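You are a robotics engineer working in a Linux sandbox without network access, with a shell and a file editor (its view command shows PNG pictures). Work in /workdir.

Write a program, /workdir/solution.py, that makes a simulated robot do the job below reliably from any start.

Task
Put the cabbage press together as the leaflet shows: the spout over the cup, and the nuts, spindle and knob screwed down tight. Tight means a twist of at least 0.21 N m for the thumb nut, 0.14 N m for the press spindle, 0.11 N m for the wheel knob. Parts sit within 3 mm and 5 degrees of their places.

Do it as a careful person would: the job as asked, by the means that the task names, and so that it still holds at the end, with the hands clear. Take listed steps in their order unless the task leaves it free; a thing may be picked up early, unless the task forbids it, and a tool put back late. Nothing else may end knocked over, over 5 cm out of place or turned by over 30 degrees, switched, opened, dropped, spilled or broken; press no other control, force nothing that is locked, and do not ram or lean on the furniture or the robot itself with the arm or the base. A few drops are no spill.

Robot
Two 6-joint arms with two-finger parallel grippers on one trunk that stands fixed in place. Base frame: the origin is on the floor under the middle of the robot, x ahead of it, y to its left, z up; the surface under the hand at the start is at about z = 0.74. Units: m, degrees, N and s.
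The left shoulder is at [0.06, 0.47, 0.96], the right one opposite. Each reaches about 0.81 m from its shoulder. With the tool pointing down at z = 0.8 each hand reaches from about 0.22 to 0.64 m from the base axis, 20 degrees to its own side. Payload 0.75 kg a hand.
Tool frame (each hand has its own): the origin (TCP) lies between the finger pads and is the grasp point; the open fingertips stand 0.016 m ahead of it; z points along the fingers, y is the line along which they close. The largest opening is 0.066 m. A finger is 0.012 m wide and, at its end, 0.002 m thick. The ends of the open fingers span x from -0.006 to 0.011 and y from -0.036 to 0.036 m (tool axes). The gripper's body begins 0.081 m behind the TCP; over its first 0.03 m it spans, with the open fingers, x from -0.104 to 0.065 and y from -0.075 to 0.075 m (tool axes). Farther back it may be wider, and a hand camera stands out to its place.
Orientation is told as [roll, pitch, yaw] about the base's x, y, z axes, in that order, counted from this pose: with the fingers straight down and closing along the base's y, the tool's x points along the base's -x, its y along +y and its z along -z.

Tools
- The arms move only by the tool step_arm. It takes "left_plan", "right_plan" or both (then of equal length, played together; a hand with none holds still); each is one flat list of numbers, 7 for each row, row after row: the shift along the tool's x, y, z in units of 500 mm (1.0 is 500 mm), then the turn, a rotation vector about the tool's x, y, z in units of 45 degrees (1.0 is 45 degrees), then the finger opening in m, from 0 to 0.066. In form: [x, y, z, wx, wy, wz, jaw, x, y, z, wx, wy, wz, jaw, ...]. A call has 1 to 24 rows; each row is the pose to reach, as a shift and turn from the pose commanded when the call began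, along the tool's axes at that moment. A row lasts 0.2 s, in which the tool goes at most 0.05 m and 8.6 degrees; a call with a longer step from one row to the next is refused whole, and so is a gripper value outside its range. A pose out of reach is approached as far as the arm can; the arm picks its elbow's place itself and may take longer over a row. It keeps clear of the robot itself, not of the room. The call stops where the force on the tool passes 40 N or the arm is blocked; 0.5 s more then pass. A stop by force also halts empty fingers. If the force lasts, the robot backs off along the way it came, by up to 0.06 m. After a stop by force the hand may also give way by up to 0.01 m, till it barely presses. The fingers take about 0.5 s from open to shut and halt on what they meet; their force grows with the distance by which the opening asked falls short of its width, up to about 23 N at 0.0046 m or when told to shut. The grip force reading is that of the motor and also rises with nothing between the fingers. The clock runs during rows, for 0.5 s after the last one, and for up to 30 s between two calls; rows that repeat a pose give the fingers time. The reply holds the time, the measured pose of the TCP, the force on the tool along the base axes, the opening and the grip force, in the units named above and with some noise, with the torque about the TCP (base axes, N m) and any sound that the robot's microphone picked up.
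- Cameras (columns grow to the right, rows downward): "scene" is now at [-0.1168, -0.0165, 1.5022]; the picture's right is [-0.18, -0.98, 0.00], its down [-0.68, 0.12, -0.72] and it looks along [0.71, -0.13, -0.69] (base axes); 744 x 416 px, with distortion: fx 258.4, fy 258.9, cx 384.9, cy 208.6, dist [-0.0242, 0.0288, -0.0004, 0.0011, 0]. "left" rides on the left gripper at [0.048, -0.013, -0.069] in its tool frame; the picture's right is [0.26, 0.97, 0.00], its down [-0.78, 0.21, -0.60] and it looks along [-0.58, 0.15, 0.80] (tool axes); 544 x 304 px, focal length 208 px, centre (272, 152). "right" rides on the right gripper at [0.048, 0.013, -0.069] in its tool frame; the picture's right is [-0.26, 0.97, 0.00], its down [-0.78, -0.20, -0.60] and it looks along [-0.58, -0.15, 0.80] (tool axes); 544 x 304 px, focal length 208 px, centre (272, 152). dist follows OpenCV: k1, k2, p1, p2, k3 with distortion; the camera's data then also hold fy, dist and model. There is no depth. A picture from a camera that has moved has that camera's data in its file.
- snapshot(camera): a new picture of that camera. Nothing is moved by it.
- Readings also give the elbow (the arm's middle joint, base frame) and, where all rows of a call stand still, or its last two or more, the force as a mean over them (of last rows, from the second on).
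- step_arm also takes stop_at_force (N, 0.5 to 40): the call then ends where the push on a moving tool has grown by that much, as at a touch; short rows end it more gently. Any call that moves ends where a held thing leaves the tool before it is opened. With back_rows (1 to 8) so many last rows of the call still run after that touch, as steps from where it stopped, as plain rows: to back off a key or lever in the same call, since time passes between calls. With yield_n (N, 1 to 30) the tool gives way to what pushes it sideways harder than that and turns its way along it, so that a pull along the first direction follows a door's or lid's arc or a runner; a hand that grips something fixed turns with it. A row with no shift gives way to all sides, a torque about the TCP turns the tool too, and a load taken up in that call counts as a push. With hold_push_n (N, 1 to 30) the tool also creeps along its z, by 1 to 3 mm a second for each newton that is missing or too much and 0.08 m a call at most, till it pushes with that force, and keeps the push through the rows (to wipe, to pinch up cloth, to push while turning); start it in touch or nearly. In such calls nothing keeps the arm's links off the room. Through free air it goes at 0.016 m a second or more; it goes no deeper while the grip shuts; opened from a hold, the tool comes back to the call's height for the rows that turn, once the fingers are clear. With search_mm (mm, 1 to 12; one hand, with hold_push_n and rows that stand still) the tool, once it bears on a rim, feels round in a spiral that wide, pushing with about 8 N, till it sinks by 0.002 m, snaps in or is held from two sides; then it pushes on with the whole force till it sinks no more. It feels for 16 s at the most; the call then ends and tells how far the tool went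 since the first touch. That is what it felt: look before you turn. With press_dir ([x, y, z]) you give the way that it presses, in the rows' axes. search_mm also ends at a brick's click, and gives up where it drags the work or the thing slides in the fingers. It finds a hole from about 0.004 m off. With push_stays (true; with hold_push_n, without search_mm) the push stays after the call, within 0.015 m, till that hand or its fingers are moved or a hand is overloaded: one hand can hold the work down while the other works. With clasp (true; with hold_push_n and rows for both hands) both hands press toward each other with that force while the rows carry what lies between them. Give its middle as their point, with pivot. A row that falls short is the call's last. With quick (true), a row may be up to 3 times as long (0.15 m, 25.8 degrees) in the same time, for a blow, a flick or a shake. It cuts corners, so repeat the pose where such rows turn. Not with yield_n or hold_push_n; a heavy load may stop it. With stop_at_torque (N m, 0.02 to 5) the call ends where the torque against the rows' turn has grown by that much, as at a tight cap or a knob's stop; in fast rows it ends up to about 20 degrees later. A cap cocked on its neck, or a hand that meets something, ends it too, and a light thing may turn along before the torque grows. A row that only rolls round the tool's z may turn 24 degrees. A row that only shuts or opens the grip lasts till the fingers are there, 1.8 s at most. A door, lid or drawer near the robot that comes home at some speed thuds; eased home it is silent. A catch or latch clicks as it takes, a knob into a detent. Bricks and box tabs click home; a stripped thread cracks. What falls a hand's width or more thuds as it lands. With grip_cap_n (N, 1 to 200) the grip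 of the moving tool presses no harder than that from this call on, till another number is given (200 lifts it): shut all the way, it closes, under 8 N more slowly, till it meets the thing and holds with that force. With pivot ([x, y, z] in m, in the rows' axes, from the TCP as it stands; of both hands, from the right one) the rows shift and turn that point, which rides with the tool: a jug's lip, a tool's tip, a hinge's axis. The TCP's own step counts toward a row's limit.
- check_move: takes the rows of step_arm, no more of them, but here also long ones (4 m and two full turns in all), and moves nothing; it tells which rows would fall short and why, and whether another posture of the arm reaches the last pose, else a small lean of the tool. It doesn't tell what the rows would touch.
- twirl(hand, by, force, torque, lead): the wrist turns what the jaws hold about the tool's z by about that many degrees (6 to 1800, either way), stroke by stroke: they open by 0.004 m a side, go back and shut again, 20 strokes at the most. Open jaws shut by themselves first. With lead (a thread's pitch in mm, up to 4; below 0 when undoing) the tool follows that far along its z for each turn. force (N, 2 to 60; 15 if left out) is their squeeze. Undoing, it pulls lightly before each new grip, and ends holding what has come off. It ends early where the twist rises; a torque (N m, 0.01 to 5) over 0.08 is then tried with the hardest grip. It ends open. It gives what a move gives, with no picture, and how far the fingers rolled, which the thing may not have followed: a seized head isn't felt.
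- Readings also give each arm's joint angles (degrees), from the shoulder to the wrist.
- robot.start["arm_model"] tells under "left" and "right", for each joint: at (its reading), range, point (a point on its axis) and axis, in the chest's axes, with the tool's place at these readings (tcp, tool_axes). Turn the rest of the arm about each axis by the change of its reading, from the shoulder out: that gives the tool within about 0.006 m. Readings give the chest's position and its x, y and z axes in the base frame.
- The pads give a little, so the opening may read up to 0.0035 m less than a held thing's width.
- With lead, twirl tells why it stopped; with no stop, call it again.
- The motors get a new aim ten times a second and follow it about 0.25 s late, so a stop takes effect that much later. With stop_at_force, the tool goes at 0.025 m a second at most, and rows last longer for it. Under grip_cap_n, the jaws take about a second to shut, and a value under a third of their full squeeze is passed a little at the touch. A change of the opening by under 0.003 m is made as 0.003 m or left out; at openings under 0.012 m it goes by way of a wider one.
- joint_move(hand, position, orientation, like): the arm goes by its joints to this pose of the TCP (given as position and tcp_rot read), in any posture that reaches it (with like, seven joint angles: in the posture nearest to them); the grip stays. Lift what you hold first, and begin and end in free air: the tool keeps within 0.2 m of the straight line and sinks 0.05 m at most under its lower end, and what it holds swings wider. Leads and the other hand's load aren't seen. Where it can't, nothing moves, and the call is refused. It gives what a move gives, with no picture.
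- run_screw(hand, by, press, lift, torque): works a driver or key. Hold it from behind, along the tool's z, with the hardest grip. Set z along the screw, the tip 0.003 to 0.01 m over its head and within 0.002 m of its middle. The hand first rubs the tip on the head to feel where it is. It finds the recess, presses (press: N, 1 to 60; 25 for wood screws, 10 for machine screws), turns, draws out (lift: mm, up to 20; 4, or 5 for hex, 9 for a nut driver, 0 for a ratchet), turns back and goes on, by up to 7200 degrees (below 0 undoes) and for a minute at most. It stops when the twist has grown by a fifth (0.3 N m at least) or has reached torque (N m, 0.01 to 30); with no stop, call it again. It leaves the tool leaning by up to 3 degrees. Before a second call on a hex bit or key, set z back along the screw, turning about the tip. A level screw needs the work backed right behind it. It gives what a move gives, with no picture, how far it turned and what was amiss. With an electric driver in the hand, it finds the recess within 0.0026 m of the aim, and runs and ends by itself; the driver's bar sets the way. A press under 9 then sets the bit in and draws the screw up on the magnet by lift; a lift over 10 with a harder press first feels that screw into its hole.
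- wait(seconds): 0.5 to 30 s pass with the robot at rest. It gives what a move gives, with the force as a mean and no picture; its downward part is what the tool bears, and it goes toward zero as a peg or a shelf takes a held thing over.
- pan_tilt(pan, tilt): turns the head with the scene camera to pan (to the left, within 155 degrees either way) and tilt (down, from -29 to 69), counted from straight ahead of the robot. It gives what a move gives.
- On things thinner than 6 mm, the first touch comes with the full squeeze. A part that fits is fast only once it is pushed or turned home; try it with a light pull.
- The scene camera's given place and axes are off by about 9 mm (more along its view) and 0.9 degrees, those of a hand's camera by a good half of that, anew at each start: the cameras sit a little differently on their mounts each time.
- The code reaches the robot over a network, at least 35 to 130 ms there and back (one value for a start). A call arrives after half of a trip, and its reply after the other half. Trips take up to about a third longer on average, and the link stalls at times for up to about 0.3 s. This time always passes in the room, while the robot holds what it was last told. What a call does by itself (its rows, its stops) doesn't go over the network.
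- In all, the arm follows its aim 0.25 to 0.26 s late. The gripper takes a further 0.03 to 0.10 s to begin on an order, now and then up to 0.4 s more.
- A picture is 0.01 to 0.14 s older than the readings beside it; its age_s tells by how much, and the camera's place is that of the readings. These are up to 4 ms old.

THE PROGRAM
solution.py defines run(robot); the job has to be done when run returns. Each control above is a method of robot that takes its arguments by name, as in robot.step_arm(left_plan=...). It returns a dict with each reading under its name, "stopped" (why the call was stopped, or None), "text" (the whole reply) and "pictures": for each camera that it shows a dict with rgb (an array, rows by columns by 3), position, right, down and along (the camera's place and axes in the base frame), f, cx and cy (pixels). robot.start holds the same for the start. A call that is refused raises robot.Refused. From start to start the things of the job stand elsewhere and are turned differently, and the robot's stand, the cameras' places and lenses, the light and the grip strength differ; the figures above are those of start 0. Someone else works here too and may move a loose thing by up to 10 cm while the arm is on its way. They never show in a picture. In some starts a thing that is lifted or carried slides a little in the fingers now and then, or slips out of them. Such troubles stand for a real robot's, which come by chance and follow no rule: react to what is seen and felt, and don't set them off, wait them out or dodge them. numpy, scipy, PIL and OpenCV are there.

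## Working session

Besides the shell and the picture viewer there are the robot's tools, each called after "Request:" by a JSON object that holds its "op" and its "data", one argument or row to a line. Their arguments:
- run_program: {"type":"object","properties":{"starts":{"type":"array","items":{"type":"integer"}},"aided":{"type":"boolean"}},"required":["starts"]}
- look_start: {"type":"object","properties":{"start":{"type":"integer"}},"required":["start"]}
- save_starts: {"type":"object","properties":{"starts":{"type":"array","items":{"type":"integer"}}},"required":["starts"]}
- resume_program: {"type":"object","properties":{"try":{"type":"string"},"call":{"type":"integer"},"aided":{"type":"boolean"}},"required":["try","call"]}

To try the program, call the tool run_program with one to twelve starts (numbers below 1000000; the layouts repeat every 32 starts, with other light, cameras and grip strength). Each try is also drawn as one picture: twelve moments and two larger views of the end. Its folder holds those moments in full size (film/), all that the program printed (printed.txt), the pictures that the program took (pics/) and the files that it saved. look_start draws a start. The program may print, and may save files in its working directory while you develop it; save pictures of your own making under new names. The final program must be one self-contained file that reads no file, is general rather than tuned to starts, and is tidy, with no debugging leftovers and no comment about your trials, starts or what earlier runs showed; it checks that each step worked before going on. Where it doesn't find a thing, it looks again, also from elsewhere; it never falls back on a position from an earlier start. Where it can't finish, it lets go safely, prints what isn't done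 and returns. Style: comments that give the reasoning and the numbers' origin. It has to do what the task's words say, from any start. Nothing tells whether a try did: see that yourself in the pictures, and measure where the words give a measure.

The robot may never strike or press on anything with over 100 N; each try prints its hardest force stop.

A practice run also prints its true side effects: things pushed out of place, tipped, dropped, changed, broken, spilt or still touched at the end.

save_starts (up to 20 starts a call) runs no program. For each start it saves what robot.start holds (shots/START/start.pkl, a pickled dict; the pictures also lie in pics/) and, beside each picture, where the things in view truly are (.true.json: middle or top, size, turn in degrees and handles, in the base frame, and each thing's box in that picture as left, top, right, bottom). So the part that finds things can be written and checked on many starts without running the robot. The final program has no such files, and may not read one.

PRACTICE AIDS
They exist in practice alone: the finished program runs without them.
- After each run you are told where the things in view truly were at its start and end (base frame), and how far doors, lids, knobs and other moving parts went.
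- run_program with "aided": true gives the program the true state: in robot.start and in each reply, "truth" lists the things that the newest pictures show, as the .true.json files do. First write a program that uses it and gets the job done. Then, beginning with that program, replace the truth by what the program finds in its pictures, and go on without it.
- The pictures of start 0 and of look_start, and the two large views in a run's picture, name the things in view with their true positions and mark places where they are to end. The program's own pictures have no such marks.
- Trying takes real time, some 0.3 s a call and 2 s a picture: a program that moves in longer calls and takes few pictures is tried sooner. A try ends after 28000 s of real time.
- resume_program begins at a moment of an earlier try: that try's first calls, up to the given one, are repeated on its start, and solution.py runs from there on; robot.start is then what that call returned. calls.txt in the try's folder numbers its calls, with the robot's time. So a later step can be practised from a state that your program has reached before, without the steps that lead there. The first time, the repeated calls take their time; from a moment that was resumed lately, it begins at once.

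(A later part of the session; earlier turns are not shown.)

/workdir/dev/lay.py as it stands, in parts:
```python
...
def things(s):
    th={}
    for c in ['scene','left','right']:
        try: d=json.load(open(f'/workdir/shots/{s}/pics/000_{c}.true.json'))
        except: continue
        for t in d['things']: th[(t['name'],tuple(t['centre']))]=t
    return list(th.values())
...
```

```bash
cd /workdir; cat src/h_arms.py src/i_eyes.py src/j_skills.py dev/exp.py dev/rec.py; cat solution.py
```

```text
from g2_plans import *

# ----------------------------------------------------------------------------
# Moving the arms. Poses are true poses; the joint offsets are taken out on the way to the robot.
# ----------------------------------------------------------------------------

# Measured as command less reading over many moves: friction holds each joint this far behind,
FRICTION = np.array([0.28, 0.52, 0.53, 0.16, 0.15, 0.37]) * DEG
# and the arm's weight bends it by this much for each metre of its lever.
GIVE = np.array([0, 2.1, 2.05, 8, 4.4, 0]) * DEG
# The heavier parts, in units of that weight.
WEIGHT = dict(beam=0.5, pan=0.3, sleeve=0.15, plunger=0.15, basket=0.15, wheel=0.15, spindle=0.1)
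PARK = {hand: pose((0.29, side * 0.40, 1.06), FINGERS_DOWN) for hand, side in zip(HANDS, (1, -1))}


class Trouble(Exception):
    """A step did not work out."""


def sag(hand, q, load):
    """How far the commands must lie off a posture to bear the arm, whose weight acts about 5 cm beyond the wrist, and a load."""
    *_, bent, tool = links(hand, q[..., None, :] + 1e-4 * np.eye(7, 6, -1))
    height = bent[..., 2, 3] + 0.05 * bent[..., 2, 2] + load * tool[..., 2, 3]
    return GIVE * (height[..., 1:] - height[..., :1]) / 1e-4


def lifted(hand, T, height, inward):
    """The joints for the pose raised to a height and drawn toward the shoulder, farther if reach asks for it."""
    way = unit((SHOULDER[hand] - T[:3, 3]) * [1, 1, 0])
    trials = shifted(T, max(height - T[2, 3], 0) * EZ + np.outer(inward + np.arange(0, 0.1, 0.005), way))
    q, spare = joints_for(hand, trials)
    return np.clip(q[np.argmax(spare > 4 * MM)], JOINT_LOW, JOINT_HIGH)


def paced(hand, corners):
    """Postures for the rows along a joint path: rounded at its corners and slow at both ends."""
    fine = np.vstack([np.linspace(a, b, 60, endpoint=False) for a, b in zip(corners, corners[1:])] + [corners[-1:]])
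    T = tool_at(hand, fine)
    shift = np.linalg.norm(np.diff(T[:, :3, 3], axis=0), axis=1)
    swing = np.arccos(np.clip((np.einsum('nij,nij->n', T[1:, :3, :3], T[:-1, :3, :3]) - 1) / 2, -1, 1))
    gone = np.r_[0, np.cumsum(shift)]
    stride = np.minimum(0.044, 0.014 + 0.4 * np.minimum(gone, gone[-1] - gone))[1:]
    clock = np.r_[0, np.cumsum(np.maximum(shift / stride, swing / (7.8 * DEG)) + 1e-9)]
    ticks = np.linspace(0, clock[-1], int(np.ceil(clock[-1])) + 1)
    q = np.stack([np.interp(ticks, clock, joint) for joint in fine.T], -1)
    q[1:-1] = (q[:-2] + 2 * q[1:-1] + q[2:]) / 4
    return q


class Arms:
    def __init__(self, robot, world):
        self.robot, self.world, self.reading = robot, world, robot.start
        self.aim = {hand: self.command(hand, world.joints[hand]) for hand in HANDS}   # as last commanded
        self.jaw, self.adrift = dict.fromkeys(HANDS, WIDE), set(HANDS)

    def call(self, control, **arguments):
        self.reading = getattr(self.robot, control)(**arguments)
        self.world.update(self.reading)
        note_call(self, control, arguments)  #dev
        return self.reading

    def reading_for(self, hand, T):
        """What the joints read when the tool truly lies at T."""
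        return joints_for(hand, nudged(T, -self.world.slop[hand]))[0] - self.world.offsets[hand]

    def sag(self, hand, q):
        return sag(hand, q, WEIGHT.get(kind_of(self.world.held(hand) or 'nothing'), 0))

    def command(self, hand, q, lead=0):
        """The pose to command so that the joints read q, with their commands ahead of them by lead."""
        return tool_at(hand, q + self.sag(hand, q) + lead)

    def play(self, tracks, **options):
        """Command a list of poses for one hand or both; returns why it was stopped, or None."""
        for first in range(0, len(next(iter(tracks.values()))), 24):
            plans = {}
            for hand, track in tracks.items():
                steps = [inverse(self.aim[hand]) @ T for T in track[first:first + 24]]
                rows = [[*S[:3, 3] / 0.5, *turn_of(S) / (45 * DEG), self.jaw[hand]] for S in steps]
                plans[hand + '_plan'] = np.ravel(rows).tolist()
            reading = self.call('step_arm', **plans, **options)
            stopped = reading['stopped'] or ('out of reach' if 'out of reach' in reading['text'] else None)
            for hand, track in tracks.items():
                self.aim[hand] = track[first:first + 24][-1]
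                if stopped or 'hold_push_n' in options:
                    self.lose_aim(hand)
            note_aim(self)  #dev
            if stopped:
                return stopped
        return None

    def lose_aim(self, hand):
        """The robot has changed the commanded pose by itself, so that it is only roughly known."""
        reset = 'the measured one' in self.reading['text']
        self.aim[hand] = read_pose(self.reading, hand) if reset else self.command(hand, self.world.joints[hand])
        self.adrift.add(hand)

    def regain_aim(self, hand):
        """Rows count from the commanded pose, so it has to be known: a joint move on the spot sets it."""
        if hand in self.adrift:
            self.aim[hand] = T = self.command(hand, self.world.joints[hand])
            self.call('joint_move', hand=hand, position=T[:3, 3].tolist(), like=list(self.reading[hand + '_joint angles']),
                      orientation=Rotation.from_matrix(T[:3, :3] @ FINGERS_DOWN).as_euler('xyz', degrees=True).tolist())
            self.adrift.remove(hand)

    def line(self, hand, goal, stride=0.04, count=1, start=None):
        """Poses on the straight way from the commanded one to a goal."""
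        start = self.aim[hand] if start is None else start
        step = step_between(start, goal)
        count = int(np.ceil(max(size(step[:3]) / stride, size(step[3:]) / (7 * DEG), count)))
        return [nudged(start, step * (k + 1) / count) for k in range(count)]

    def grip(self, hand, opening, **options):
        self.jaw[hand] = float(np.clip(opening, 0, WIDE))
        self.play({hand: [self.aim[hand]]}, **options)

    def load(self, hand):
        name = self.world.held(hand)
        return None if name is None else moved(self.world.poses[name], SKIN[kind_of(name)])

    def cloud(self, hand):
        return arm_cloud(hand, self.world.posture(hand), self.world.opening[hand], self.load(hand))

    def route(self, hand, goal, other):
        """Postures on a free way to the goal: direct if there is room, else over the top."""
        room, here = Room(self.world, hand, other=other), self.world.at(hand)
        first, last = self.world.posture(hand), joints_for(hand, goal)[0]
        opening = max(self.world.opening[hand], self.jaw[hand])
        ways = [[first, last]] + [[first, lifted(hand, here, z, inward), lifted(hand, goal, z, inward), last]
                                  for inward in (0, 0.07, 0.15) for z in (0.84, 0.89, 0.94, 0.99, 1.04, 1.09, 1.14)]
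        best = -np.inf, None
        for q in sorted((paced(hand, way) for way in ways), key=len):
            fine = np.stack([q[:-1], (q[:-1] + q[1:]) / 2], 1).reshape(-1, 6)
            fine = np.vstack([fine, q[-1:]])
            gaps, places = room.gaps(arm_cloud(hand, fine, opening, self.load(hand))), tool_at(hand, fine)[:, :3, 3]
            # Under way the arm cuts corners and wants 2 cm; near the ends it has what the ends have.
            away = [np.linalg.norm(places - places[k], axis=1) for k in (0, -1)]
            wanted = np.minimum(np.minimum(gaps[0] + 0.15 * away[0], max(gaps[-1], 0) + 0.15 * away[1]) - 2 * MM, 0.02)
            best = max(best, (float((gaps - wanted).min()), q), key=lambda pair: pair[0])
            if best[0] >= 0:
                break
        return best

    def travel(self, hand, goal):
        """Go to a pose through free air; the other arm is parked first if it is in the way."""
        other = OTHER[hand]
        self.regain_aim(hand)
        spare, q = self.route(hand, goal, self.cloud(other))
        if goal is not PARK[hand] and not self.world.held(other):
            near = Room(self.world, hand, dict.fromkeys(self.world.parts()), self.cloud(other), floor=False)
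            if near.around(goal, self.jaw[hand], self.load(hand)) < 0.03 or spare < min(self.route(hand, goal, None)[0], 0):
                self.travel(other, PARK[other])
                spare, q = self.route(hand, goal, self.cloud(other))
        note('travel', hand, goal[:3, 3], 'spare', round(spare / MM, 1), 'rows', len(q))  #dev
        if spare < -8 * MM:
            raise Trouble(f'no free way for the {hand} arm')
        q, track = np.vstack([q[:-1] - self.world.offsets[hand], self.reading_for(hand, goal)]), []
        for T in self.command(hand, q[1:], FRICTION * np.tanh(np.diff(q, axis=0) / (0.2 * DEG))):
            track += self.line(hand, T, 0.049, start=track[-1] if track else None)
        stopped = self.play({hand: track})
        if stopped:
            raise Trouble(f'the {hand} arm was stopped: {stopped}')

    def lead(self, hand, change):
        """How far the joints' commands must lie ahead of them for that change."""
        q = self.world.joints[hand]
        lead, way = joints_for(hand, self.aim[hand])[0] - self.sag(hand, q) - q, np.sign(change)
        most = np.where(np.abs(change) > 0.7 * DEG, 1.2, 2)       # a joint that hardly has to move needs more to break free
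        return np.where(np.abs(change) > 0.08 * DEG, way * np.clip(way * lead, FRICTION, most * FRICTION), lead)

    def glide(self, hand, goal, stride=0.012, **options):
        """Go straight to a near pose."""
        q, end = self.world.joints[hand], self.reading_for(hand, goal)
        lead = self.lead(hand, end - q)
        track = self.line(hand, self.command(hand, end, lead), stride, start=self.command(hand, q, lead))
        return self.play({hand: self.line(hand, track[0], 0.049) + track[1:]}, **options)

    def settle(self, hand, goal, point, across=1.3 * MM, upward=2.5 * MM, tries=4):
        """Work against the joints' friction till a point of the tool lies where the goal pose has it."""
        for attempt in range(tries + 1):
            tool, q = self.world.at(hand), self.world.joints[hand]
            miss, turned = carry(goal, point) - carry(tool, point), size(step_between(tool, goal)[3:])
            rough = abs(miss[2]) > upward or size(miss[:2]) > 3 * MM or turned > 1.5 * DEG
            note('   settle', hand, (miss / MM).round(1), round(turned / DEG, 1))  #dev
            if attempt == tries or not rough and size(miss[:2]) < across:
                return miss
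            if rough:
                stopped = self.glide(hand, goal)
            else:                        # waist and wrist pitch stick least, so they do the last millimetres
                J = (passed_on(tool, pose(carry(tool, point))) @ jacobian(hand, q))[:2] * [1, 0, 0, 0, 1, 0]
                change = J.T @ np.linalg.solve(J @ J.T + 0.03 ** 2 * np.eye(2), miss[:2])
                stopped = self.play({hand: [self.command(hand, q + change, self.lead(hand, change))]})
            if stopped:
                raise Trouble(f'the {hand} hand was stopped: {stopped}')
from h_arms import *

# ----------------------------------------------------------------------------
# Looking.
# ----------------------------------------------------------------------------

# A fit counts from this share of matched edges on. Bare steel mirrors its surroundings and shows fewer.
GOOD_FIT = dict()


def white_balance(rgb):
    """Gains that make the table grey; it is the commonest bright colour."""
    colours = rgb[::2, ::2].reshape(-1, 3) / 255
    light = colours.mean(1)
    bright = colours[(light > np.percentile(light, 55)) & (light < 0.96)]
    off = np.linalg.norm(tint_of(bright) - np.median(tint_of(bright), 0), axis=1)
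    table = np.median(bright[off <= np.median(off)], 0)
    return table.mean() / table


class Eyes:
    def __init__(self, arms):
        self.arms, self.world, self.balance = arms, arms.world, {}

    def picture(self, camera):
        reply = self.arms.robot.snapshot(camera=camera)
        shot = reply['pictures'][camera]
        note_picture(self.world, camera, reply)  #dev
        if camera not in self.balance:
            self.balance[camera] = white_balance(shot['rgb'])
        return Picture(shot, self.balance[camera])

    def fit(self, camera, picture, name):
        """Fit one thing to a picture. True if it is there, False if not, None if it is out of sight.

        A part may have slid in the fingers or been pushed, so a poor fit is tried again with more leeway.
        """
        world, good = self.world, GOOD_FIT.get(kind_of(name), 0.36)
        fit, leeway = Fit(world, camera + ' camera', picture, name).run(), None
        if name not in HANDS and fit.quality < good + 0.15:
            wide = Fit(world, camera + ' camera', picture, name, world.leeway(name)).run()
            if wide.quality > max(fit.quality + 0.08, good) and wide.count > 0.7 * fit.count:
                note_fit(fit, False)  #dev
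                fit, leeway = wide, world.leeway(name)
        found = fit.quality > good if fit.count else None
        note_fit(fit, found)  #dev
        if found:
            if leeway is not None:
                world.loosen(name, leeway)
            fit.absorb()
        return found

    def look(self, camera, *names):
        """Take a picture and fit the named things; returns those that were found."""
        picture = self.picture(camera)
        return [name for name in names if self.fit(camera, picture, name)]

    def sees(self, hand, T, point):
        """Whether nothing but the thing at the point itself lies on the line of sight from that tool pose."""
        eye = (T @ self.world.poses[hand + ' camera'])[:3, 3]
        balls = np.c_[np.linspace(eye, point + 0.045 * unit(eye - point), 25), np.zeros(25)]
        other = arm_cloud(OTHER[hand], self.world.posture(OTHER[hand]), self.world.opening[OTHER[hand]])
        return Room(self.world, hand, other=other, floor=False).gaps(balls) > 2 * MM

    def face(self, hand, point, far, slant, heading=None):
        """Bring a hand's camera to where it sees a point. False if there is no such place."""
        room = Room(self.world, hand, other=self.arms.cloud(OTHER[hand]))
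        for T in viewpoints(self.world, hand, point, far, slant, heading)[:400]:
            if room.around(T, self.arms.jaw[hand], self.arms.load(hand)) > 0.025 and self.sees(hand, T, point):
                self.arms.travel(hand, T)
                return True
        return False
from i_eyes import *

# ----------------------------------------------------------------------------
# Taking parts up and setting them down.
# ----------------------------------------------------------------------------

ORIGIN = np.zeros(3)


class Hands:
    def __init__(self, arms, eyes):
        self.arms, self.eyes, self.world = arms, eyes, arms.world

    def take(self, name, hand, grip, rise):
        """Grip a part and lift it straight up."""
        arms, world, table = self.arms, self.world, GRIPS[kind_of(name)]
        arms.jaw[hand] = table.opening
        arms.travel(hand, backed_off(world.at(name) @ grip))
        if name not in self.eyes.look(hand, name):
            raise Trouble(f'the {name} is not where it was')
        for distance in (0.02, 0):
            arms.settle(hand, backed_off(world.at(name) @ grip, distance), ORIGIN, across=1.5 * MM)
            self.eyes.look(hand, name)
        arms.grip(hand, 0)
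        if abs(world.opening[hand] - table.width + 1.5 * MM) > 3.5 * MM:
            raise Trouble(f'the grip on the {name} is {world.opening[hand] / MM:.0f} mm wide')
        world.attach(name, hand)
        world.loosen(name, world.play(name, (0.7, 2, 0.7), (1, 1.5, 1)))
        stopped = arms.glide(hand, shifted(world.at(hand), rise * EZ))
        if stopped:
            raise Trouble(f'lifting the {name}: {stopped}')
        self.eyes.look(hand, name)

    def release(self, name, hand):
        arms, world = self.arms, self.world
        world.attach(name, None)
        arms.grip(hand, GRIPS[kind_of(name)].opening)
        world.loosen(name, doubt(1, 1))
        arms.glide(hand, backed_off(world.at(hand)))
import sys; sys.path[:0]=['/workdir/dev','/workdir/src']
from rec import *
from j_skills import *
from t2 import fill,merged
class Job:
    def __init__(s,robot):
        s.world=World(robot.start); s.arms=Arms(robot,s.world); s.eyes=Eyes(s.arms); s.hands=Hands(s.arms,s.eyes)
def setup(robot):
    j=Job(robot); w,a,e=j.world,j.arms,j.eyes
    for h in HANDS:
        a.play({h:a.line(h,shifted(a.aim[h],max(1.06-a.aim[h][2,3],0)*EZ))}); a.play({h:a.line(h,PARK[h])})
    a.call('pan_tilt',pan=0,tilt=50); e.picture('scene'); tr=merged(S['truth'],robot.start['truth']); fill(w,tr); j.truth0=tr
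    b=w.at('base')[:3,3]; w.add('leaflet',standing(b[0]+0.14,b[1]),doubt(10,2))
    for h in HANDS:
        hd=heading_to(h,b)
        for far,slant,da in((.33,35,0),(.27,45,-45),(.27,45,45),(.22,25,0),(.25,60,0)):
            if e.face(h,b+0.05*EZ,far,slant*DEG,hd+da*DEG):
                pic=e.picture(h)
                for n in ['base']+[n for n in w.parts() if n not in('base','leaflet')]+([h] if far>.26 else []): e.fit(h,pic,n)
        a.travel(h,PARK[h])
        note(h,(w.offsets[h]/DEG).round(1),(np.sqrt(np.diag(w.cov)[w.rows[h+' offsets']])/DEG).round(2),w.poses[h+' camera'][:3,3]/MM)
    checkpoint(j,'calibrated'); return j
SEAT=dict(cup=(-77.5,0,13.8,None),pan=(0,0,40,(180,)),basket=(0,0,50,None),plunger=(0,0,55,None),beam=(0,0,135,(90,-90)),spindle=(0,0,116.4,None),wheel=(0,0,166.4,None),knob=(0,0,180.4,None))
SEAT.update({'sleeve 1':(0,85,14,None),'sleeve 2':(0,-85,14,None),'nut 1':(0,85,151,None),'nut 2':(0,-85,151,None)})
ENTRY=dict(cup=6,pan=7,basket=6,plunger=57,sleeve=153,beam=32,nut=16,spindle=33,wheel=32,knob=18)
def seats(w,name,key=None):
    x,y,z,al=SEAT[key or name]; return [w.at('base')@pose(np.array([x,y,z])*MM,turn(a*DEG*EZ)) for a in al or range(0,360,15)]
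def rel(w,name):
    T=inverse(w.at('base'))@w.at(name); sd=np.sqrt(np.diag(w.spread(name,'base')))
    note('   REL',name,(T[:3,3]/MM).round(1),'yaw',round(yaw_of(T)/DEG,1),'lean',(T[:2,2]/DEG).round(1),'sd',(sd/([MM]*3+[DEG]*3)).round(1))
def bring(j,name,hands=HANDS,upright=False,key=None,watch=True):
    w,a,e=j.world,j.arms,j.eyes; k=kind_of(name); entry=ENTRY[k]*MM
    m=best_move(Stop(w,name,w.at(name),.04),Stop(w,name,seats(w,name,key),entry+.025,upright),hands); h=m.hand
    note('MOVE',name,h,m.cost); j.seat=inverse(w.at('base'))@m.goal; j.h=h
    j.hands.take(name,h,m.grip,.04)
    note('   in hand',(step_between(inverse(m.grip),w.poses[name])/([MM]*3+[DEG]*3)).round(1))
    a.travel(h,goal(j,name,entry+.025)); w.loosen(name,w.play(name,(.3,.1,.3),(.7,.7,.3)))
    if watch: e.face(OTHER[h],(w.at('base')@j.seat)[:3,3]+entry*EZ,.2,60*DEG)
    for up in (.015,.006):
        for c in HANDS if watch else [h]: e.look(c,'base',name)
        rel(w,name); note('   in hand',(step_between(inverse(m.grip),w.poses[name])/([MM]*3+[DEG]*3)).round(1)); a.settle(h,goal(j,name,entry+up),w.poses[name][:3,3])
    return h
def goal(j,name,height):
    w=j.world; return shifted(w.at('base')@j.seat,height*EZ)@inverse(w.poses[name])
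def both_look(j,*names):
    for c in HANDS: j.eyes.look(c,'base',*names)
    for n in names: rel(j.world,n)
def lower(j,name,steps):
    w,a=j.world,j.arms
    for z in steps:
        a.glide(j.h,goal(j,name,z*MM),0.006); rel(w,name)
def letgo(j,name):
    j.hands.release(name,j.h); both_look(j,name); truth_of('press base',kind_of(name)); checkpoint(j,name)
def search(j,name,mm=5,push=6,rows=3):
    w,a,h=j.world,j.arms,j.h; d=(w.at(h)[:3,:3].T@-EZ).tolist()
    a.play({h:[a.aim[h]]*rows},hold_push_n=push,search_mm=mm,press_dir=d); rel(w,name)
def push(j,name,force=6,rows=8):
    w,a,h=j.world,j.arms,j.h; d=(w.at(h)[:3,:3].T@-EZ).tolist()
    a.play({h:[a.aim[h]]*rows},hold_push_n=force,press_dir=d); rel(w,name)
def twirl(j,name,**k):
    w,a,h=j.world,j.arms,j.h; r=a.call('twirl',hand=h,**k); a.lose_aim(h); a.jaw[h]=w.opening[h]
    note('   TWIRL',{x:r[x] for x in r if x not in('text','pictures','truth') and not x.startswith(('right' if h=='left' else 'left','chest','head'))})
def relay(j,name,x,y,hands=HANDS):
    w,a,e=j.world,j.arms,j.eyes
    m=best_move(Stop(w,name,w.at(name),.04),Stop(w,name,[standing(x,y,t*DEG) for t in range(0,360,15)],.04),hands); h=j.h=m.hand
    note('RELAY',name,h,m.cost,'tilt',np.arccos(-m.grip[2,2])/DEG); j.hands.take(name,h,m.grip,.04)
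    g=lambda z: shifted(m.goal,z*EZ)@inverse(w.poses[name])
    a.travel(h,g(.04)); e.look(h,name); a.glide(h,g(.004)); push(j,name,2,2); j.hands.release(name,h); w.loosen(name,doubt(2,2)); 
    w.assume(name,None,standing(*w.at(name)[:2,3],yaw_of(w.at(name))),np.eye(6)[2:5],[.2*MM,.1*DEG,.1*DEG]); e.look(h,name); truth_of(kind_of(name))
def roll(j,by,step=23.5,**k):
    a,h=j.arms,j.h; n=int(np.ceil(abs(by)/step)); A=a.aim[h]; q0=j.world.joints[h][5]
    st=a.play({h:[A@pose(axes=about(2,by*DEG*(i+1)/n)) for i in range(n)]},**k); r=a.reading
    note('   ROLL',by,'went',round((j.world.joints[h][5]-q0)/DEG,1),'lag',round((joints_for(h,a.aim[h])[0][5]-j.world.joints[h][5])/DEG,1),'M',r[h+'_moment'],st or ''); return st
def q6(j): return j.world.joints[j.h][5]/DEG
def peek(j,word): j.eyes.picture(j.h); truth_of(word)
def centre(j,x,y,z):
    w,a,h=j.world,j.arms,j.h; T=w.at(h); 
    g=pose(carry(w.at('base'),np.array([x,y,z])*MM),aimed(0,0)); 
    from scipy.spatial.transform import Rotation as Ro
    R=turn(np.cross(T[:3,2],-EZ))@T[:3,:3]; g[:3,:3]=R
    return a.settle(h,g,ORIGIN,across=1.5*MM,upward=2*MM,tries=2)
import sys; sys.path[:0]=['/workdir/dev','/workdir/src']
import pickle,copy,time,os,numpy as np
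np.set_printoptions(precision=3,suppress=True,linewidth=200)
_f=None; S=dict(n=0,t=0.,stdout=not os.getcwd().startswith('/workdir/runs'),quiet=False,truth=None)
def note(*a):
    global _f
    if S['quiet']: return
    if S['stdout']: return print(*a)
    if _f is None: _f=open('log.txt','a')
    print(*a,file=_f,flush=True)
log=note
def note_call(arms,control,args):
    r=arms.reading; S['n']+=1; S['t']=r.get('time_s',0); hs=[h for h in('left','right') if h+'_plan' in args or args.get('hand')==h]
    o={k:(np.round(v,3).tolist() if isinstance(v,(list,float)) else v) for k,v in args.items() if not k.endswith('_plan') and k!='hand'}
    s=' '.join(f"{h[0].upper()} n={len(args.get(h+'_plan',[]))//7} p={(arms.world.at(h)[:3,3]*1000).round(1)} F={r[h+'_ft_force']} w={r[h+'_gripper_width']*1000:.1f}/{r[h+'_gripper_force']}" for h in hs)
    if not S['stdout']:
        if control=='step_arm': S['pending']=(S['n'],hs,dict(arms.world.joints),{h:arms.world.held(h) for h in hs},bool(r['stopped']) or len(o)>0,{h:r[h+'_ft_force'] for h in hs})
    extra=[l for l in r['text'].split('\n') if l.strip() and not l.startswith(('time_s','left_','right_','chest','head','left joints','right joints'))]
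    note(f"      #{S['n']} t={S['t']} {control if control!='step_arm' else ''} {s} {o or ''} {'STOP '+r['stopped'] if r['stopped'] else ''} {' | '.join(extra)}")
def note_aim(arms):
    if not S['stdout']: pickle.dump((*S['pending'],dict(arms.aim)),open('lag.pkl','ab'))
def note_picture(world,camera,reply):
    S['n']+=1; S['truth']=reply.get('truth'); shot=reply['pictures'][camera]
    if not S['stdout']:
        import cv2
        w=copy.copy(world); w.cov=w.cov.astype(np.float32); os.makedirs('w',exist_ok=True)
        pickle.dump((w,camera,{k:v for k,v in shot.items() if k!='rgb'},S['truth']),open(f"w/{S['n']}.pkl",'wb'))
        cv2.imwrite(f"w/{S['n']}.png",shot['rgb'][...,::-1])
    note(f"      #{S['n']} picture {camera}")
def note_fit(fit,found):
    if found is None or not fit.count: return note(f"        fit {fit.name}: out of sight")
    s=fit.step/([1e-3]*3+[np.pi/180]*3)
    note(f"        fit {fit.name}: {'ok ' if found else 'NO '} q={fit.quality:.2f} n={fit.count} sur={fit.surprise:.0f} step={s.round(1)}")
def checkpoint(job,label):
    note(f"==== {label} after call {S['n']} t={S['t']} cpu={time.process_time():.0f}")
    if not S['stdout']:
        r=job.arms.robot; job.arms.robot=None; pickle.dump((job,S['n']),open(f"ck{S['n']}.pkl",'wb')); job.arms.robot=r
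def resume(robot,run,n):
    job,S['n']=pickle.load(open(f'/workdir/runs/{run}/ck{n}.pkl','rb')); job.arms.robot=robot
    if not hasattr(job.arms,'adrift'): job.arms.adrift=set()
    note('resumed',run,n,'time',robot.start.get('time_s')); return job
def truth_of(*words):
    for t in S['truth'] or []:
        if any(w in t['name'] for w in words): note('        TRUTH',t['name'],t['centre'],'yaw',t['yaw'],'tilt',t['tilt'],t['foot_top_z'],{k:v for k,v in t.items() if k not in('name','centre','yaw','tilt','foot_top_z','size','box')} or '')
import sys; sys.path.insert(0,'/workdir/dev')
from exp import *
def run(robot):
    j=resume(robot,'038_start7',380); w=j.world; a=j.arms; h=j.h; name='nut 2'
    a.grip(h,0,grip_cap_n=200)
    roll(j,20,stop_at_torque=.3); roll(j,40,stop_at_torque=.2); roll(j,40,stop_at_torque=.12); peek(j,'nut'); checkpoint(j,'near')
    for k in range(24):
        st=roll(j,4); peek(j,'nut')
        if st: break
```

View /workdir/start0/pics/000_scene.png

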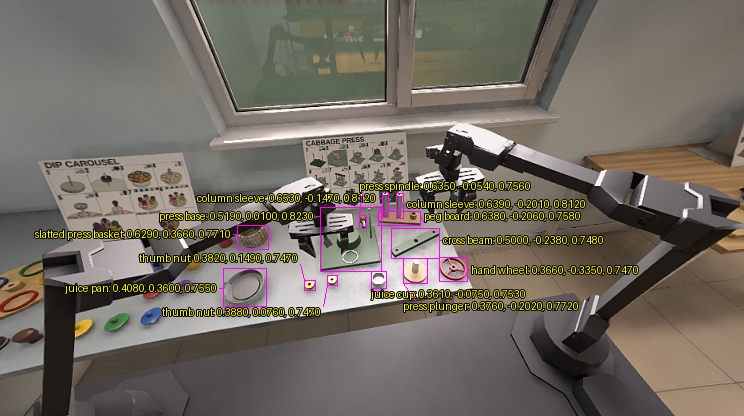

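```bash
cd /workdir; cat dev/lay.py dev/t2.py dev/lg.sh dev/show.py; cat shots/7/pics/*scene*.true.json | head -c 3000; ls shots/7 shots/7/pics
```

```text
import json,numpy as np,cv2,sys
def things(s):
    th={}
    for c in ['scene','left','right']:
        try: d=json.load(open(f'/workdir/shots/{s}/pics/000_{c}.true.json'))
        except: continue
        for t in d['things']: th[(t['name'],tuple(t['centre']))]=t
    return list(th.values())
if __name__=='__main__':
    S=330; W=int(1.0*S);H=int(0.62*S); M=np.full((H*7,W*5,3),255,np.uint8)
    col={'juice cup':(200,200,0),'juice pan':(120,120,120),'slatted press basket':(40,100,160),'press plunger':(80,160,220),'column sleeve':(0,0,0),'cross beam':(0,140,0),'hand wheel':(0,0,220),'thumb nut':(0,190,230),'press spindle':(255,0,255),'wheel knob':(0,0,0),'press base':(0,140,0),'peg board':(80,160,220),'press leaflet':(255,150,150)}
    for s in range(32):
        im=M[s//5*H:s//5*H+H,s%5*W:s%5*W+W]; P=lambda x,y:(int((0.6-y)*S),int((0.82-x)*S))
        for sy in(.47,-.47): cv2.circle(im,P(.06,sy),int(.6*S),(255,200,150),1)
        for t in things(s):
            n=t['name']; x,y,z=t['centre']; a=np.radians(t['yaw']); u=np.array([np.cos(a),np.sin(a)]); v=u[::-1]*[-1,1]; c=np.array([x,y]); w,d,h=t['size']
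            if n in('cross beam','press base','peg board','press leaflet'): cv2.polylines(im,[np.array([P(*(c+i*u*w/2+j*v*d/2)) for i,j in((1,1),(1,-1),(-1,-1),(-1,1))])],True,col[n],1)
            else: cv2.circle(im,P(x,y),int(w/2*S),col.get(n,(220,220,220)),-1 if w<.05 else 2)
        cv2.putText(im,str(s),(3,14),0,.5,(0,0,0)); cv2.rectangle(im,(0,0),(W-1,H-1),(0,0,0),1)
    cv2.imwrite('/workdir/v/a.png',M)
import sys; sys.path[:0]=['/workdir/dev','/workdir/src']
from f_sight import *
from proto import balance,drawe,mont,up
import geo,pickle,time
NAMES={'press base':'base','juice cup':'cup','juice pan':'pan','slatted press basket':'basket','press plunger':'plunger','column sleeve':'sleeve','cross beam':'beam','hand wheel':'wheel','thumb nut':'nut','wheel knob':'knob','peg board':'board','press spindle':'spindle'}
def tpose(t):
    n=t['name']; x,y,z=t['centre']; a=t['yaw']*DEG
    if n=='press base': return standing(x,y,a+np.pi/2)@pose((0.026,0,0))
    if n=='juice pan': return standing(x,y,a)@pose((0,0.0095,0))@pose(axes=turn(-np.pi/2*EZ))
    return standing(x,y,a,t['foot_top_z'][0])
def fill(w,truths,sd=3):
    for t in truths:
        n=NAMES.get(t['name'])
        if n in(None,'spindle'): continue
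        if n in('nut','sleeve'): n+=' 2' if n+' 1' in w.poses else ' 1'
        w.add(n,tpose(t),doubt(np.array([sd,sd,.2]),np.array([.1,.1,sd/2])))
if __name__=='__main__':
  run=sys.argv[1]; L=pickle.load(open(f'runs/{run}/log.pkl','rb')); st=pickle.load(open(f"shots/{int(run.split('start')[1])%32}/start.pkl",'rb'))
  w=World(st); fill(w,geo.truths(run)); t0=time.time()
  for k,(what,r,c) in enumerate(L):
    if 'left_position' in r: w.update(r)
    if what[0]=='snap' and what[1]!='scene' and what[2]!='leaflet':
        p=r['pictures'][what[1]]; pic=Picture(p,balance(p)); o=''
        for n in ['base']+[n for n in w.parts() if n!='base']:
            f=Fit(w,what[1]+' camera',pic,n).run()
            if f.count:
                o+=f' {n[:4]} {f.quality:.2f}/{f.surprise:.0f}'
                if f.quality>0.35: f.absorb()
        if k%8==0 or k<12: print(k,what[1],o)
  print(time.time()-t0)
  for h in HANDS: print(h,(w.offsets[h]/DEG).round(1),(np.sqrt(np.diag(w.cov)[w.rows[h+' offsets']])/DEG).round(2),w.poses[h+' camera'][:3,3]/MM,np.sqrt(np.diag(w.cov)[w.rows[h+' camera']])[:3]/MM)
  w2=World(st); fill(w2,geo.truths(run))
  for n in w.parts(): print(n,(step_between(w2.at(n),w.at(n))/([MM]*3+[DEG]*3))[[0,1,5]].round(1),end='; ')
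def merged(*lists):
    out={}
    for l in lists:
        for t in l:
            if t['name'] in NAMES and not any(u['name']==t['name'] and size(np.subtract(u['centre'],t['centre']))<0.01 for u in out.values()): out[len(out)]=t
    out=list(out.values())
    if not any(t['name']=='peg board' for t in out):
        sl=sorted([t for t in out if t['name']=='column sleeve'],key=lambda t:t['centre'][1]); a=sl[0]['yaw']*DEG
        out.append(dict(name='peg board',centre=np.array(sl[0]['centre'])+0.005*np.array([np.cos(a),np.sin(a),0]),yaw=sl[0]['yaw'],foot_top_z=[0.74]))
    return out
#!/bin/bash
# lg.sh RUN [from-pattern] : short log
f=$(ls -d /workdir/runs/$1*/log.txt | head -1)
awk -v p="${2:-.}" '$0~p{f=1} f' $f | grep -vE "${3:-^ +settle|fit base: ok|picture|^travel}" | sed -E 's/ +/ /g; s/t=[0-9.]+ //; s/ w=[0-9.]+\/0\.[0-9]//' | cut -c1-${4:-170}
"""show.py RUN N [N...] : draws the model (as the filter had it before the picture, or after fits with -f) over pictures"""
import sys,glob; sys.path[:0]=['/workdir/dev','/workdir/src']
from rec import *
from i_eyes import *
from mont import mont,up
def rundir(r): return sorted(glob.glob(f'/workdir/runs/{r}*'))[0]
def load(run,n):
    d=rundir(run); w,cam,shot,truth=pickle.load(open(f'{d}/w/{n}.pkl','rb')); w.cov=w.cov.astype(float)
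    shot['rgb']=cv2.imread(f'{d}/w/{n}.png')[...,::-1].copy(); return w,cam,shot,truth
def overlay(w,cam,shot,s=2,names=None,im=None):
    pic=Picture(shot); im=up(shot['rgb'],s) if im is None else im
    for n in names if names is not None else w.parts()+list(HANDS):
        e=Edges(pic,w.at(cam+' camera'),w.solids(n),w.scenery(cam+' camera',n),4)
        for u in e.at: cv2.circle(im,tuple(((u+0.5)*s-0.5).round().astype(int)),1,(255,0,255) if n not in HANDS else (0,255,255),-1)
    return im
if __name__=='__main__':
    a=[x for x in sys.argv[1:] if not x.startswith('-')]; ims=[]; s=1.5 if len(a)>3 else 2
    for n in a[1:]:
        w,cam,shot,_=load(a[0],n)
        im=up(shot['rgb'],s) if '-r' in sys.argv or cam+' camera' not in w.poses else overlay(w,cam,shot,s)
        cv2.putText(im,f'{n} {cam}',(4,16),0,.55,(255,255,0),2); ims.append(im)
    mont(ims,min(2,len(ims)))
{"time_s": 0.0, "things": [{"name": "juice cup", "centre": [0.356, 0.288, 0.753], "size": [0.047, 0.047, 0.026], "yaw": 63.0, "tilt": 0, "foot_top_z": [0.74, 0.766], "box": [381, 183, 395, 198]}, {"name": "juice pan", "centre": [0.335, 0.474, 0.755], "size": [0.12, 0.139, 0.03], "yaw": -17.0, "tilt": 0, "foot_top_z": [0.74, 0.77], "box": [319, 160, 354, 189]}, {"name": "slatted press basket", "centre": [0.497, 0.325, 0.771], "size": [0.099, 0.099, 0.062], "yaw": 174.0, "tilt": 0, "foot_top_z": [0.74, 0.802], "box": [383, 142, 411, 172]}, {"name": "press plunger", "centre": [0.276, -0.071, 0.772], "size": [0.084, 0.084, 0.065], "yaw": -90.0, "tilt": 0, "foot_top_z": [0.74, 0.805], "box": [469, 242, 499, 270]}, {"name": "column sleeve", "centre": [0.506, -0.073, 0.812], "size": [0.02, 0.02, 0.121], "yaw": -83.0, "tilt": 0, "foot_top_z": [0.752, 0.873], "box": [501, 172, 523, 201]}, {"name": "column sleeve",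 "centre": [0.513, -0.128, 0.812], "size": [0.02, 0.02, 0.121], "yaw": -83.0, "tilt": 0, "foot_top_z": [0.752, 0.873], "box": [518, 177, 542, 205]}, {"name": "cross beam", "centre": [0.367, -0.142, 0.748], "size": [0.206, 0.032, 0.016], "yaw": -93.0, "tilt": 0, "foot_top_z": [0.74, 0.756], "box": [480, 221, 553, 262]}, {"name": "hand wheel", "centre": [0.269, -0.186, 0.747], "size": [0.092, 0.092, 0.014], "yaw": -107.0, "tilt": 0, "foot_top_z": [0.74, 0.754], "box": [506, 259, 541, 292]}, {"name": "thumb nut", "centre": [0.559, 0.132, 0.747], "size": [0.029, 0.028, 0.015], "yaw": 41.0, "tilt": 0, "foot_top_z": [0.74, 0.755], "box": [447, 164, 456, 172]}, {"name": "thumb nut", "centre": [0.244, 0.024, 0.747], "size": [0.029, 0.028, 0.015], "yaw": -93.0, "tilt": 0, "foot_top_z": [0.74, 0.755], "box": [445, 246, 455, 256]}, {"name": "press spindle", "centre": [0.593, -0.195, 0.753], "size": [0.028, 0.028, 0.082], "yaw": 23.0, "tilt": 80, "foot_top_z": [0.727, 0.78], "box": [535, 189, 559, 199]}, {"name": "wheel knob", "centre": [0.266, 0.339, 0.751], "size": [0.026, 0.025, 0.023], "yaw": 47.0, "tilt": 0, "foot_top_z": [0.74, 0.763], "box": [358, 201, 366, 210]}, {"name": "press base", "centre": [0.419, 0.11, 0.823], "size": [0.21, 0.172, 0.167], "yaw": -90.0, "tilt": 0, "foot_top_z": [0.74, 0.907], "box": [405, 149, 486, 230]}, {"name": "peg board", "centre": [0.514, -0.133, 0.758], "size": [0.17, 0.06, 0.036], "yaw": -83.0, "tilt": 0, "foot_top_z": [0.74, 0.776], "box": [495, 190, 550, 220]}, {"name": "press leaflet", "centre": [0.706, 0.134, 0.873], "size": [0.42, 0.193, 0.265], "yaw": -91.0, "tilt": 0, "foot_top_z": [0.74, 1.005], "box": [404, 56, 556, 180]}, {"name": "red dip pot", "centre": [0.52, 0.57, 0.762], "size": [0.048, 0.048, 0.044], "yaw": -90.0, "tilt": 0, "foot_top_z":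 [0.74, 0.784], "box": [337, 126, 350, 143]}]}shots/7:
pics
start.pkl

shots/7/pics:
000_left.json
000_left.png
000_left.true.json
000_right.json
000_right.png
000_right.true.json
000_scene.json
000_scene.png
000_scene.true.json
```

```bash
cd /workdir; export OMP_NUM_THREADS=1 OPENBLAS_NUM_THREADS=1; python dev/lay.py; python - <<'E'
import sys; sys.path[:0]=['dev','src']
from lay import things
import numpy as np
sh={'juice cup':'cup','juice pan':'pan','slatted press basket':'bas','press plunger':'plu','column sleeve':'slv','cross beam':'beam','hand wheel':'whl','thumb nut':'nut','press spindle':'spi','wheel knob':'knob','press base':'base'}
for s in range(32):
    th=things(s); o={}
    for t in th:
        if t['name'] in sh: o.setdefault(sh[t['name']],[]).append(t)
    b=o['base'][0]['centre']
    print(s,'P(%d,%d)'%(b[0]*1000+26,b[1]*1000),' '.join(k+'(%d,%d)'%(t['centre'][0]*1000,t['centre'][1]*1000) for k in ['cup','pan','bas','plu','slv','beam','nut','spi','whl','knob'] for t in o.get(k,[])))
E
```

```text
0 P(545,10) cup(361,-75) pan(408,360) bas(629,366) plu(376,-202) slv(653,-147) slv(639,-201) beam(500,-238) nut(382,149) nut(388,76) spi(635,-54) whl(366,-335) knob(654,228)
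1 P(495,10) cup(327,82) pan(359,271) bas(534,207) plu(314,-159) slv(580,-162) slv(564,-215) beam(441,-254) nut(261,-38) nut(327,-53) spi(623,-173) whl(358,-292) knob(471,396)
2 P(495,60) cup(323,76) pan(383,302) bas(436,493) plu(302,-124) slv(533,-114) slv(539,-169) beam(467,-202) nut(396,-146) nut(307,-15) spi(599,-207) whl(347,-295) knob(302,176)
3 P(545,10) cup(370,115) pan(400,262) bas(603,343) plu(395,-165) slv(657,-132) slv(656,-187) beam(568,-248) nut(539,171) nut(364,23) spi(674,-355) whl(412,-302) knob(420,424)
4 P(495,60) cup(296,54) pan(354,288) bas(582,320) plu(356,-138) slv(535,-154) slv(556,-205) beam(460,-195) nut(309,-13) nut(271,-129) spi(338,-222) whl(335,-252) knob(327,422)
5 P(595,110) cup(505,445) pan(456,321) bas(714,435) plu(404,93) slv(657,-60) slv(652,-115) beam(524,-150) nut(395,208) nut(371,8) spi(616,-232) whl(408,-166) knob(687,301)
6 P(595,60) cup(558,266) pan(430,257) bas(666,410) plu(414,-148) slv(704,-151) slv(695,-205) beam(568,-178) nut(693,152) nut(506,-199) spi(478,-290) whl(410,-279) knob(438,486)
7 P(445,110) cup(356,288) pan(335,474) bas(497,325) plu(276,-71) slv(506,-73) slv(513,-128) beam(367,-142) nut(559,132) nut(244,24) spi(593,-195) whl(269,-186) knob(266,339)
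8 P(545,110) cup(387,176) pan(334,328) bas(539,340) plu(401,-95) slv(649,-64) slv(617,-108) beam(499,-148) nut(383,99) nut(657,173) spi(595,-23) whl(404,-251) knob(535,419)
9 P(595,-40) cup(435,124) pan(479,301) bas(654,167) plu(466,-247) slv(669,-237) slv(652,-290) beam(555,-285) nut(421,-98) nut(420,-40) spi(649,-414) whl(419,-382) knob(656,278)
10 P(545,10) cup(373,158) pan(413,306) bas(573,197) plu(379,-185) slv(605,-187) slv(606,-242) beam(525,-247) nut(378,-5) nut(331,-93) spi(327,-64) whl(401,-313) knob(515,341)
11 P(545,110) cup(372,115) pan(401,311) bas(573,346) plu(382,-97) slv(619,-83) slv(620,-138) beam(498,-146) nut(395,-16) nut(343,52) spi(707,-194) whl(400,-211) knob(362,192)
12 P(545,110) cup(381,105) pan(456,335) bas(626,316) plu(424,-72) slv(615,-90) slv(615,-145) beam(542,-148) nut(320,-199) nut(372,37) spi(672,-194) whl(435,-212) knob(438,544)
13 P(495,110) cup(324,163) pan(325,408) bas(539,392) plu(317,-15) slv(604,-50) slv(598,-105) beam(422,-150) nut(378,266) nut(478,-165) spi(515,-261) whl(328,-184) knob(478,493)
14 P(495,60) cup(313,199) pan(356,321) bas(558,307) plu(319,-117) slv(578,-108) slv(576,-163) beam(512,-173) nut(295,-222) nut(263,19) spi(372,-263) whl(387,-245) knob(483,418)
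15 P(495,60) cup(298,52) pan(393,332) bas(543,364) plu(367,-109) slv(570,-115) slv(570,-170) beam(460,-185) nut(281,-145) nut(515,239) spi(512,-78) whl(370,-269) knob(626,269)
16 P(495,10) cup(328,93) pan(382,231) bas(561,264) plu(352,-192) slv(587,-193) slv(593,-247) beam(448,-245) nut(272,-64) nut(510,-164) spi(337,-65) whl(321,-309) knob(333,365)
17 P(595,10) cup(439,105) pan(419,272) bas(609,207) plu(420,-117) slv(644,-165) slv(668,-214) beam(559,-233) nut(432,-11) nut(370,-24) spi(755,-297) whl(440,-300) knob(713,285)
18 P(545,160) cup(384,304) pan(407,535) bas(594,370) plu(391,-21) slv(612,-10) slv(601,-64) beam(489,-83) nut(338,189) nut(308,-12) spi(366,-142) whl(352,-156) knob(634,503)
19 P(545,110) cup(366,150) pan(409,345) bas(578,327) plu(410,-77) slv(613,-52) slv(627,-105) beam(508,-122) nut(310,212) nut(677,189) spi(339,-117) whl(360,-200) knob(670,286)
20 P(495,110) cup(320,139) pan(443,359) bas(710,367) plu(333,-95) slv(611,-92) slv(610,-147) beam(491,-141) nut(295,357) nut(317,63) spi(414,-62) whl(359,-210) knob(572,477)
21 P(495,60) cup(298,130) pan(326,276) bas(470,323) plu(310,-93) slv(575,-149) slv(565,-203) beam(468,-200) nut(320,15) nut(395,-106) spi(625,-247) whl(367,-266) knob(498,416)
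22 P(495,110) cup(335,190) pan(356,344) bas(587,331) plu(389,-81) slv(605,-80) slv(611,-134) beam(507,-143) nut(286,88) nut(324,1) spi(631,42) whl(365,-218) knob(565,458)
23 P(545,110) cup(375,189) pan(407,322) bas(570,423) plu(385,-60) slv(651,-74) slv(633,-126) beam(495,-132) nut(333,44) nut(317,-205) spi(590,-92) whl(400,-196) knob(535,566)
24 P(495,60) cup(392,-142) pan(382,288) bas(568,285) plu(290,-107) slv(585,-133) slv(587,-188) beam(493,-193) nut(296,133) nut(306,4) spi(311,-222) whl(365,-247) knob(422,486)
25 P(495,-40) cup(350,362) pan(379,176) bas(545,159) plu(309,-217) slv(534,-193) slv(543,-247) beam(431,-302) nut(337,57) nut(278,-125) spi(631,-335) whl(307,-403) knob(584,312)
26 P(495,60) cup(328,130) pan(352,292) bas(521,284) plu(326,-116) slv(581,-88) slv(588,-143) beam(481,-172) nut(322,40) nut(261,-226) spi(529,-159) whl(347,-240) knob(448,418)
27 P(545,10) cup(368,52) pan(401,211) bas(469,377) plu(374,-167) slv(658,-181) slv(648,-235) beam(533,-241) nut(382,-46) nut(321,-63) spi(643,-41) whl(416,-293) knob(635,330)
28 P(545,110) cup(336,173) pan(401,311) bas(605,352) plu(360,-68) slv(601,-59) slv(621,-110) beam(464,-144) nut(323,43) nut(353,105) spi(664,-256) whl(357,-196) knob(492,437)
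29 P(595,110) cup(717,338) pan(541,465) bas(598,306) plu(375,-12) slv(679,-71) slv(672,-126) beam(540,-128) nut(475,-46) nut(383,100) spi(589,-161) whl(428,-164) knob(403,173)
30 P(545,110) cup(379,221) pan(358,400) bas(660,419) plu(365,-32) slv(583,-69) slv(608,-118) beam(488,-122) nut(542,268) nut(333,128) spi(432,-125) whl(339,-201) knob(538,327)
31 P(495,10) cup(301,143) pan(355,268) bas(619,363) plu(305,-128) slv(574,-162) slv(573,-217) beam(466,-251) nut(301,-1) nut(324,-210) spi(353,-275) whl(346,-303) knob(564,193)
```

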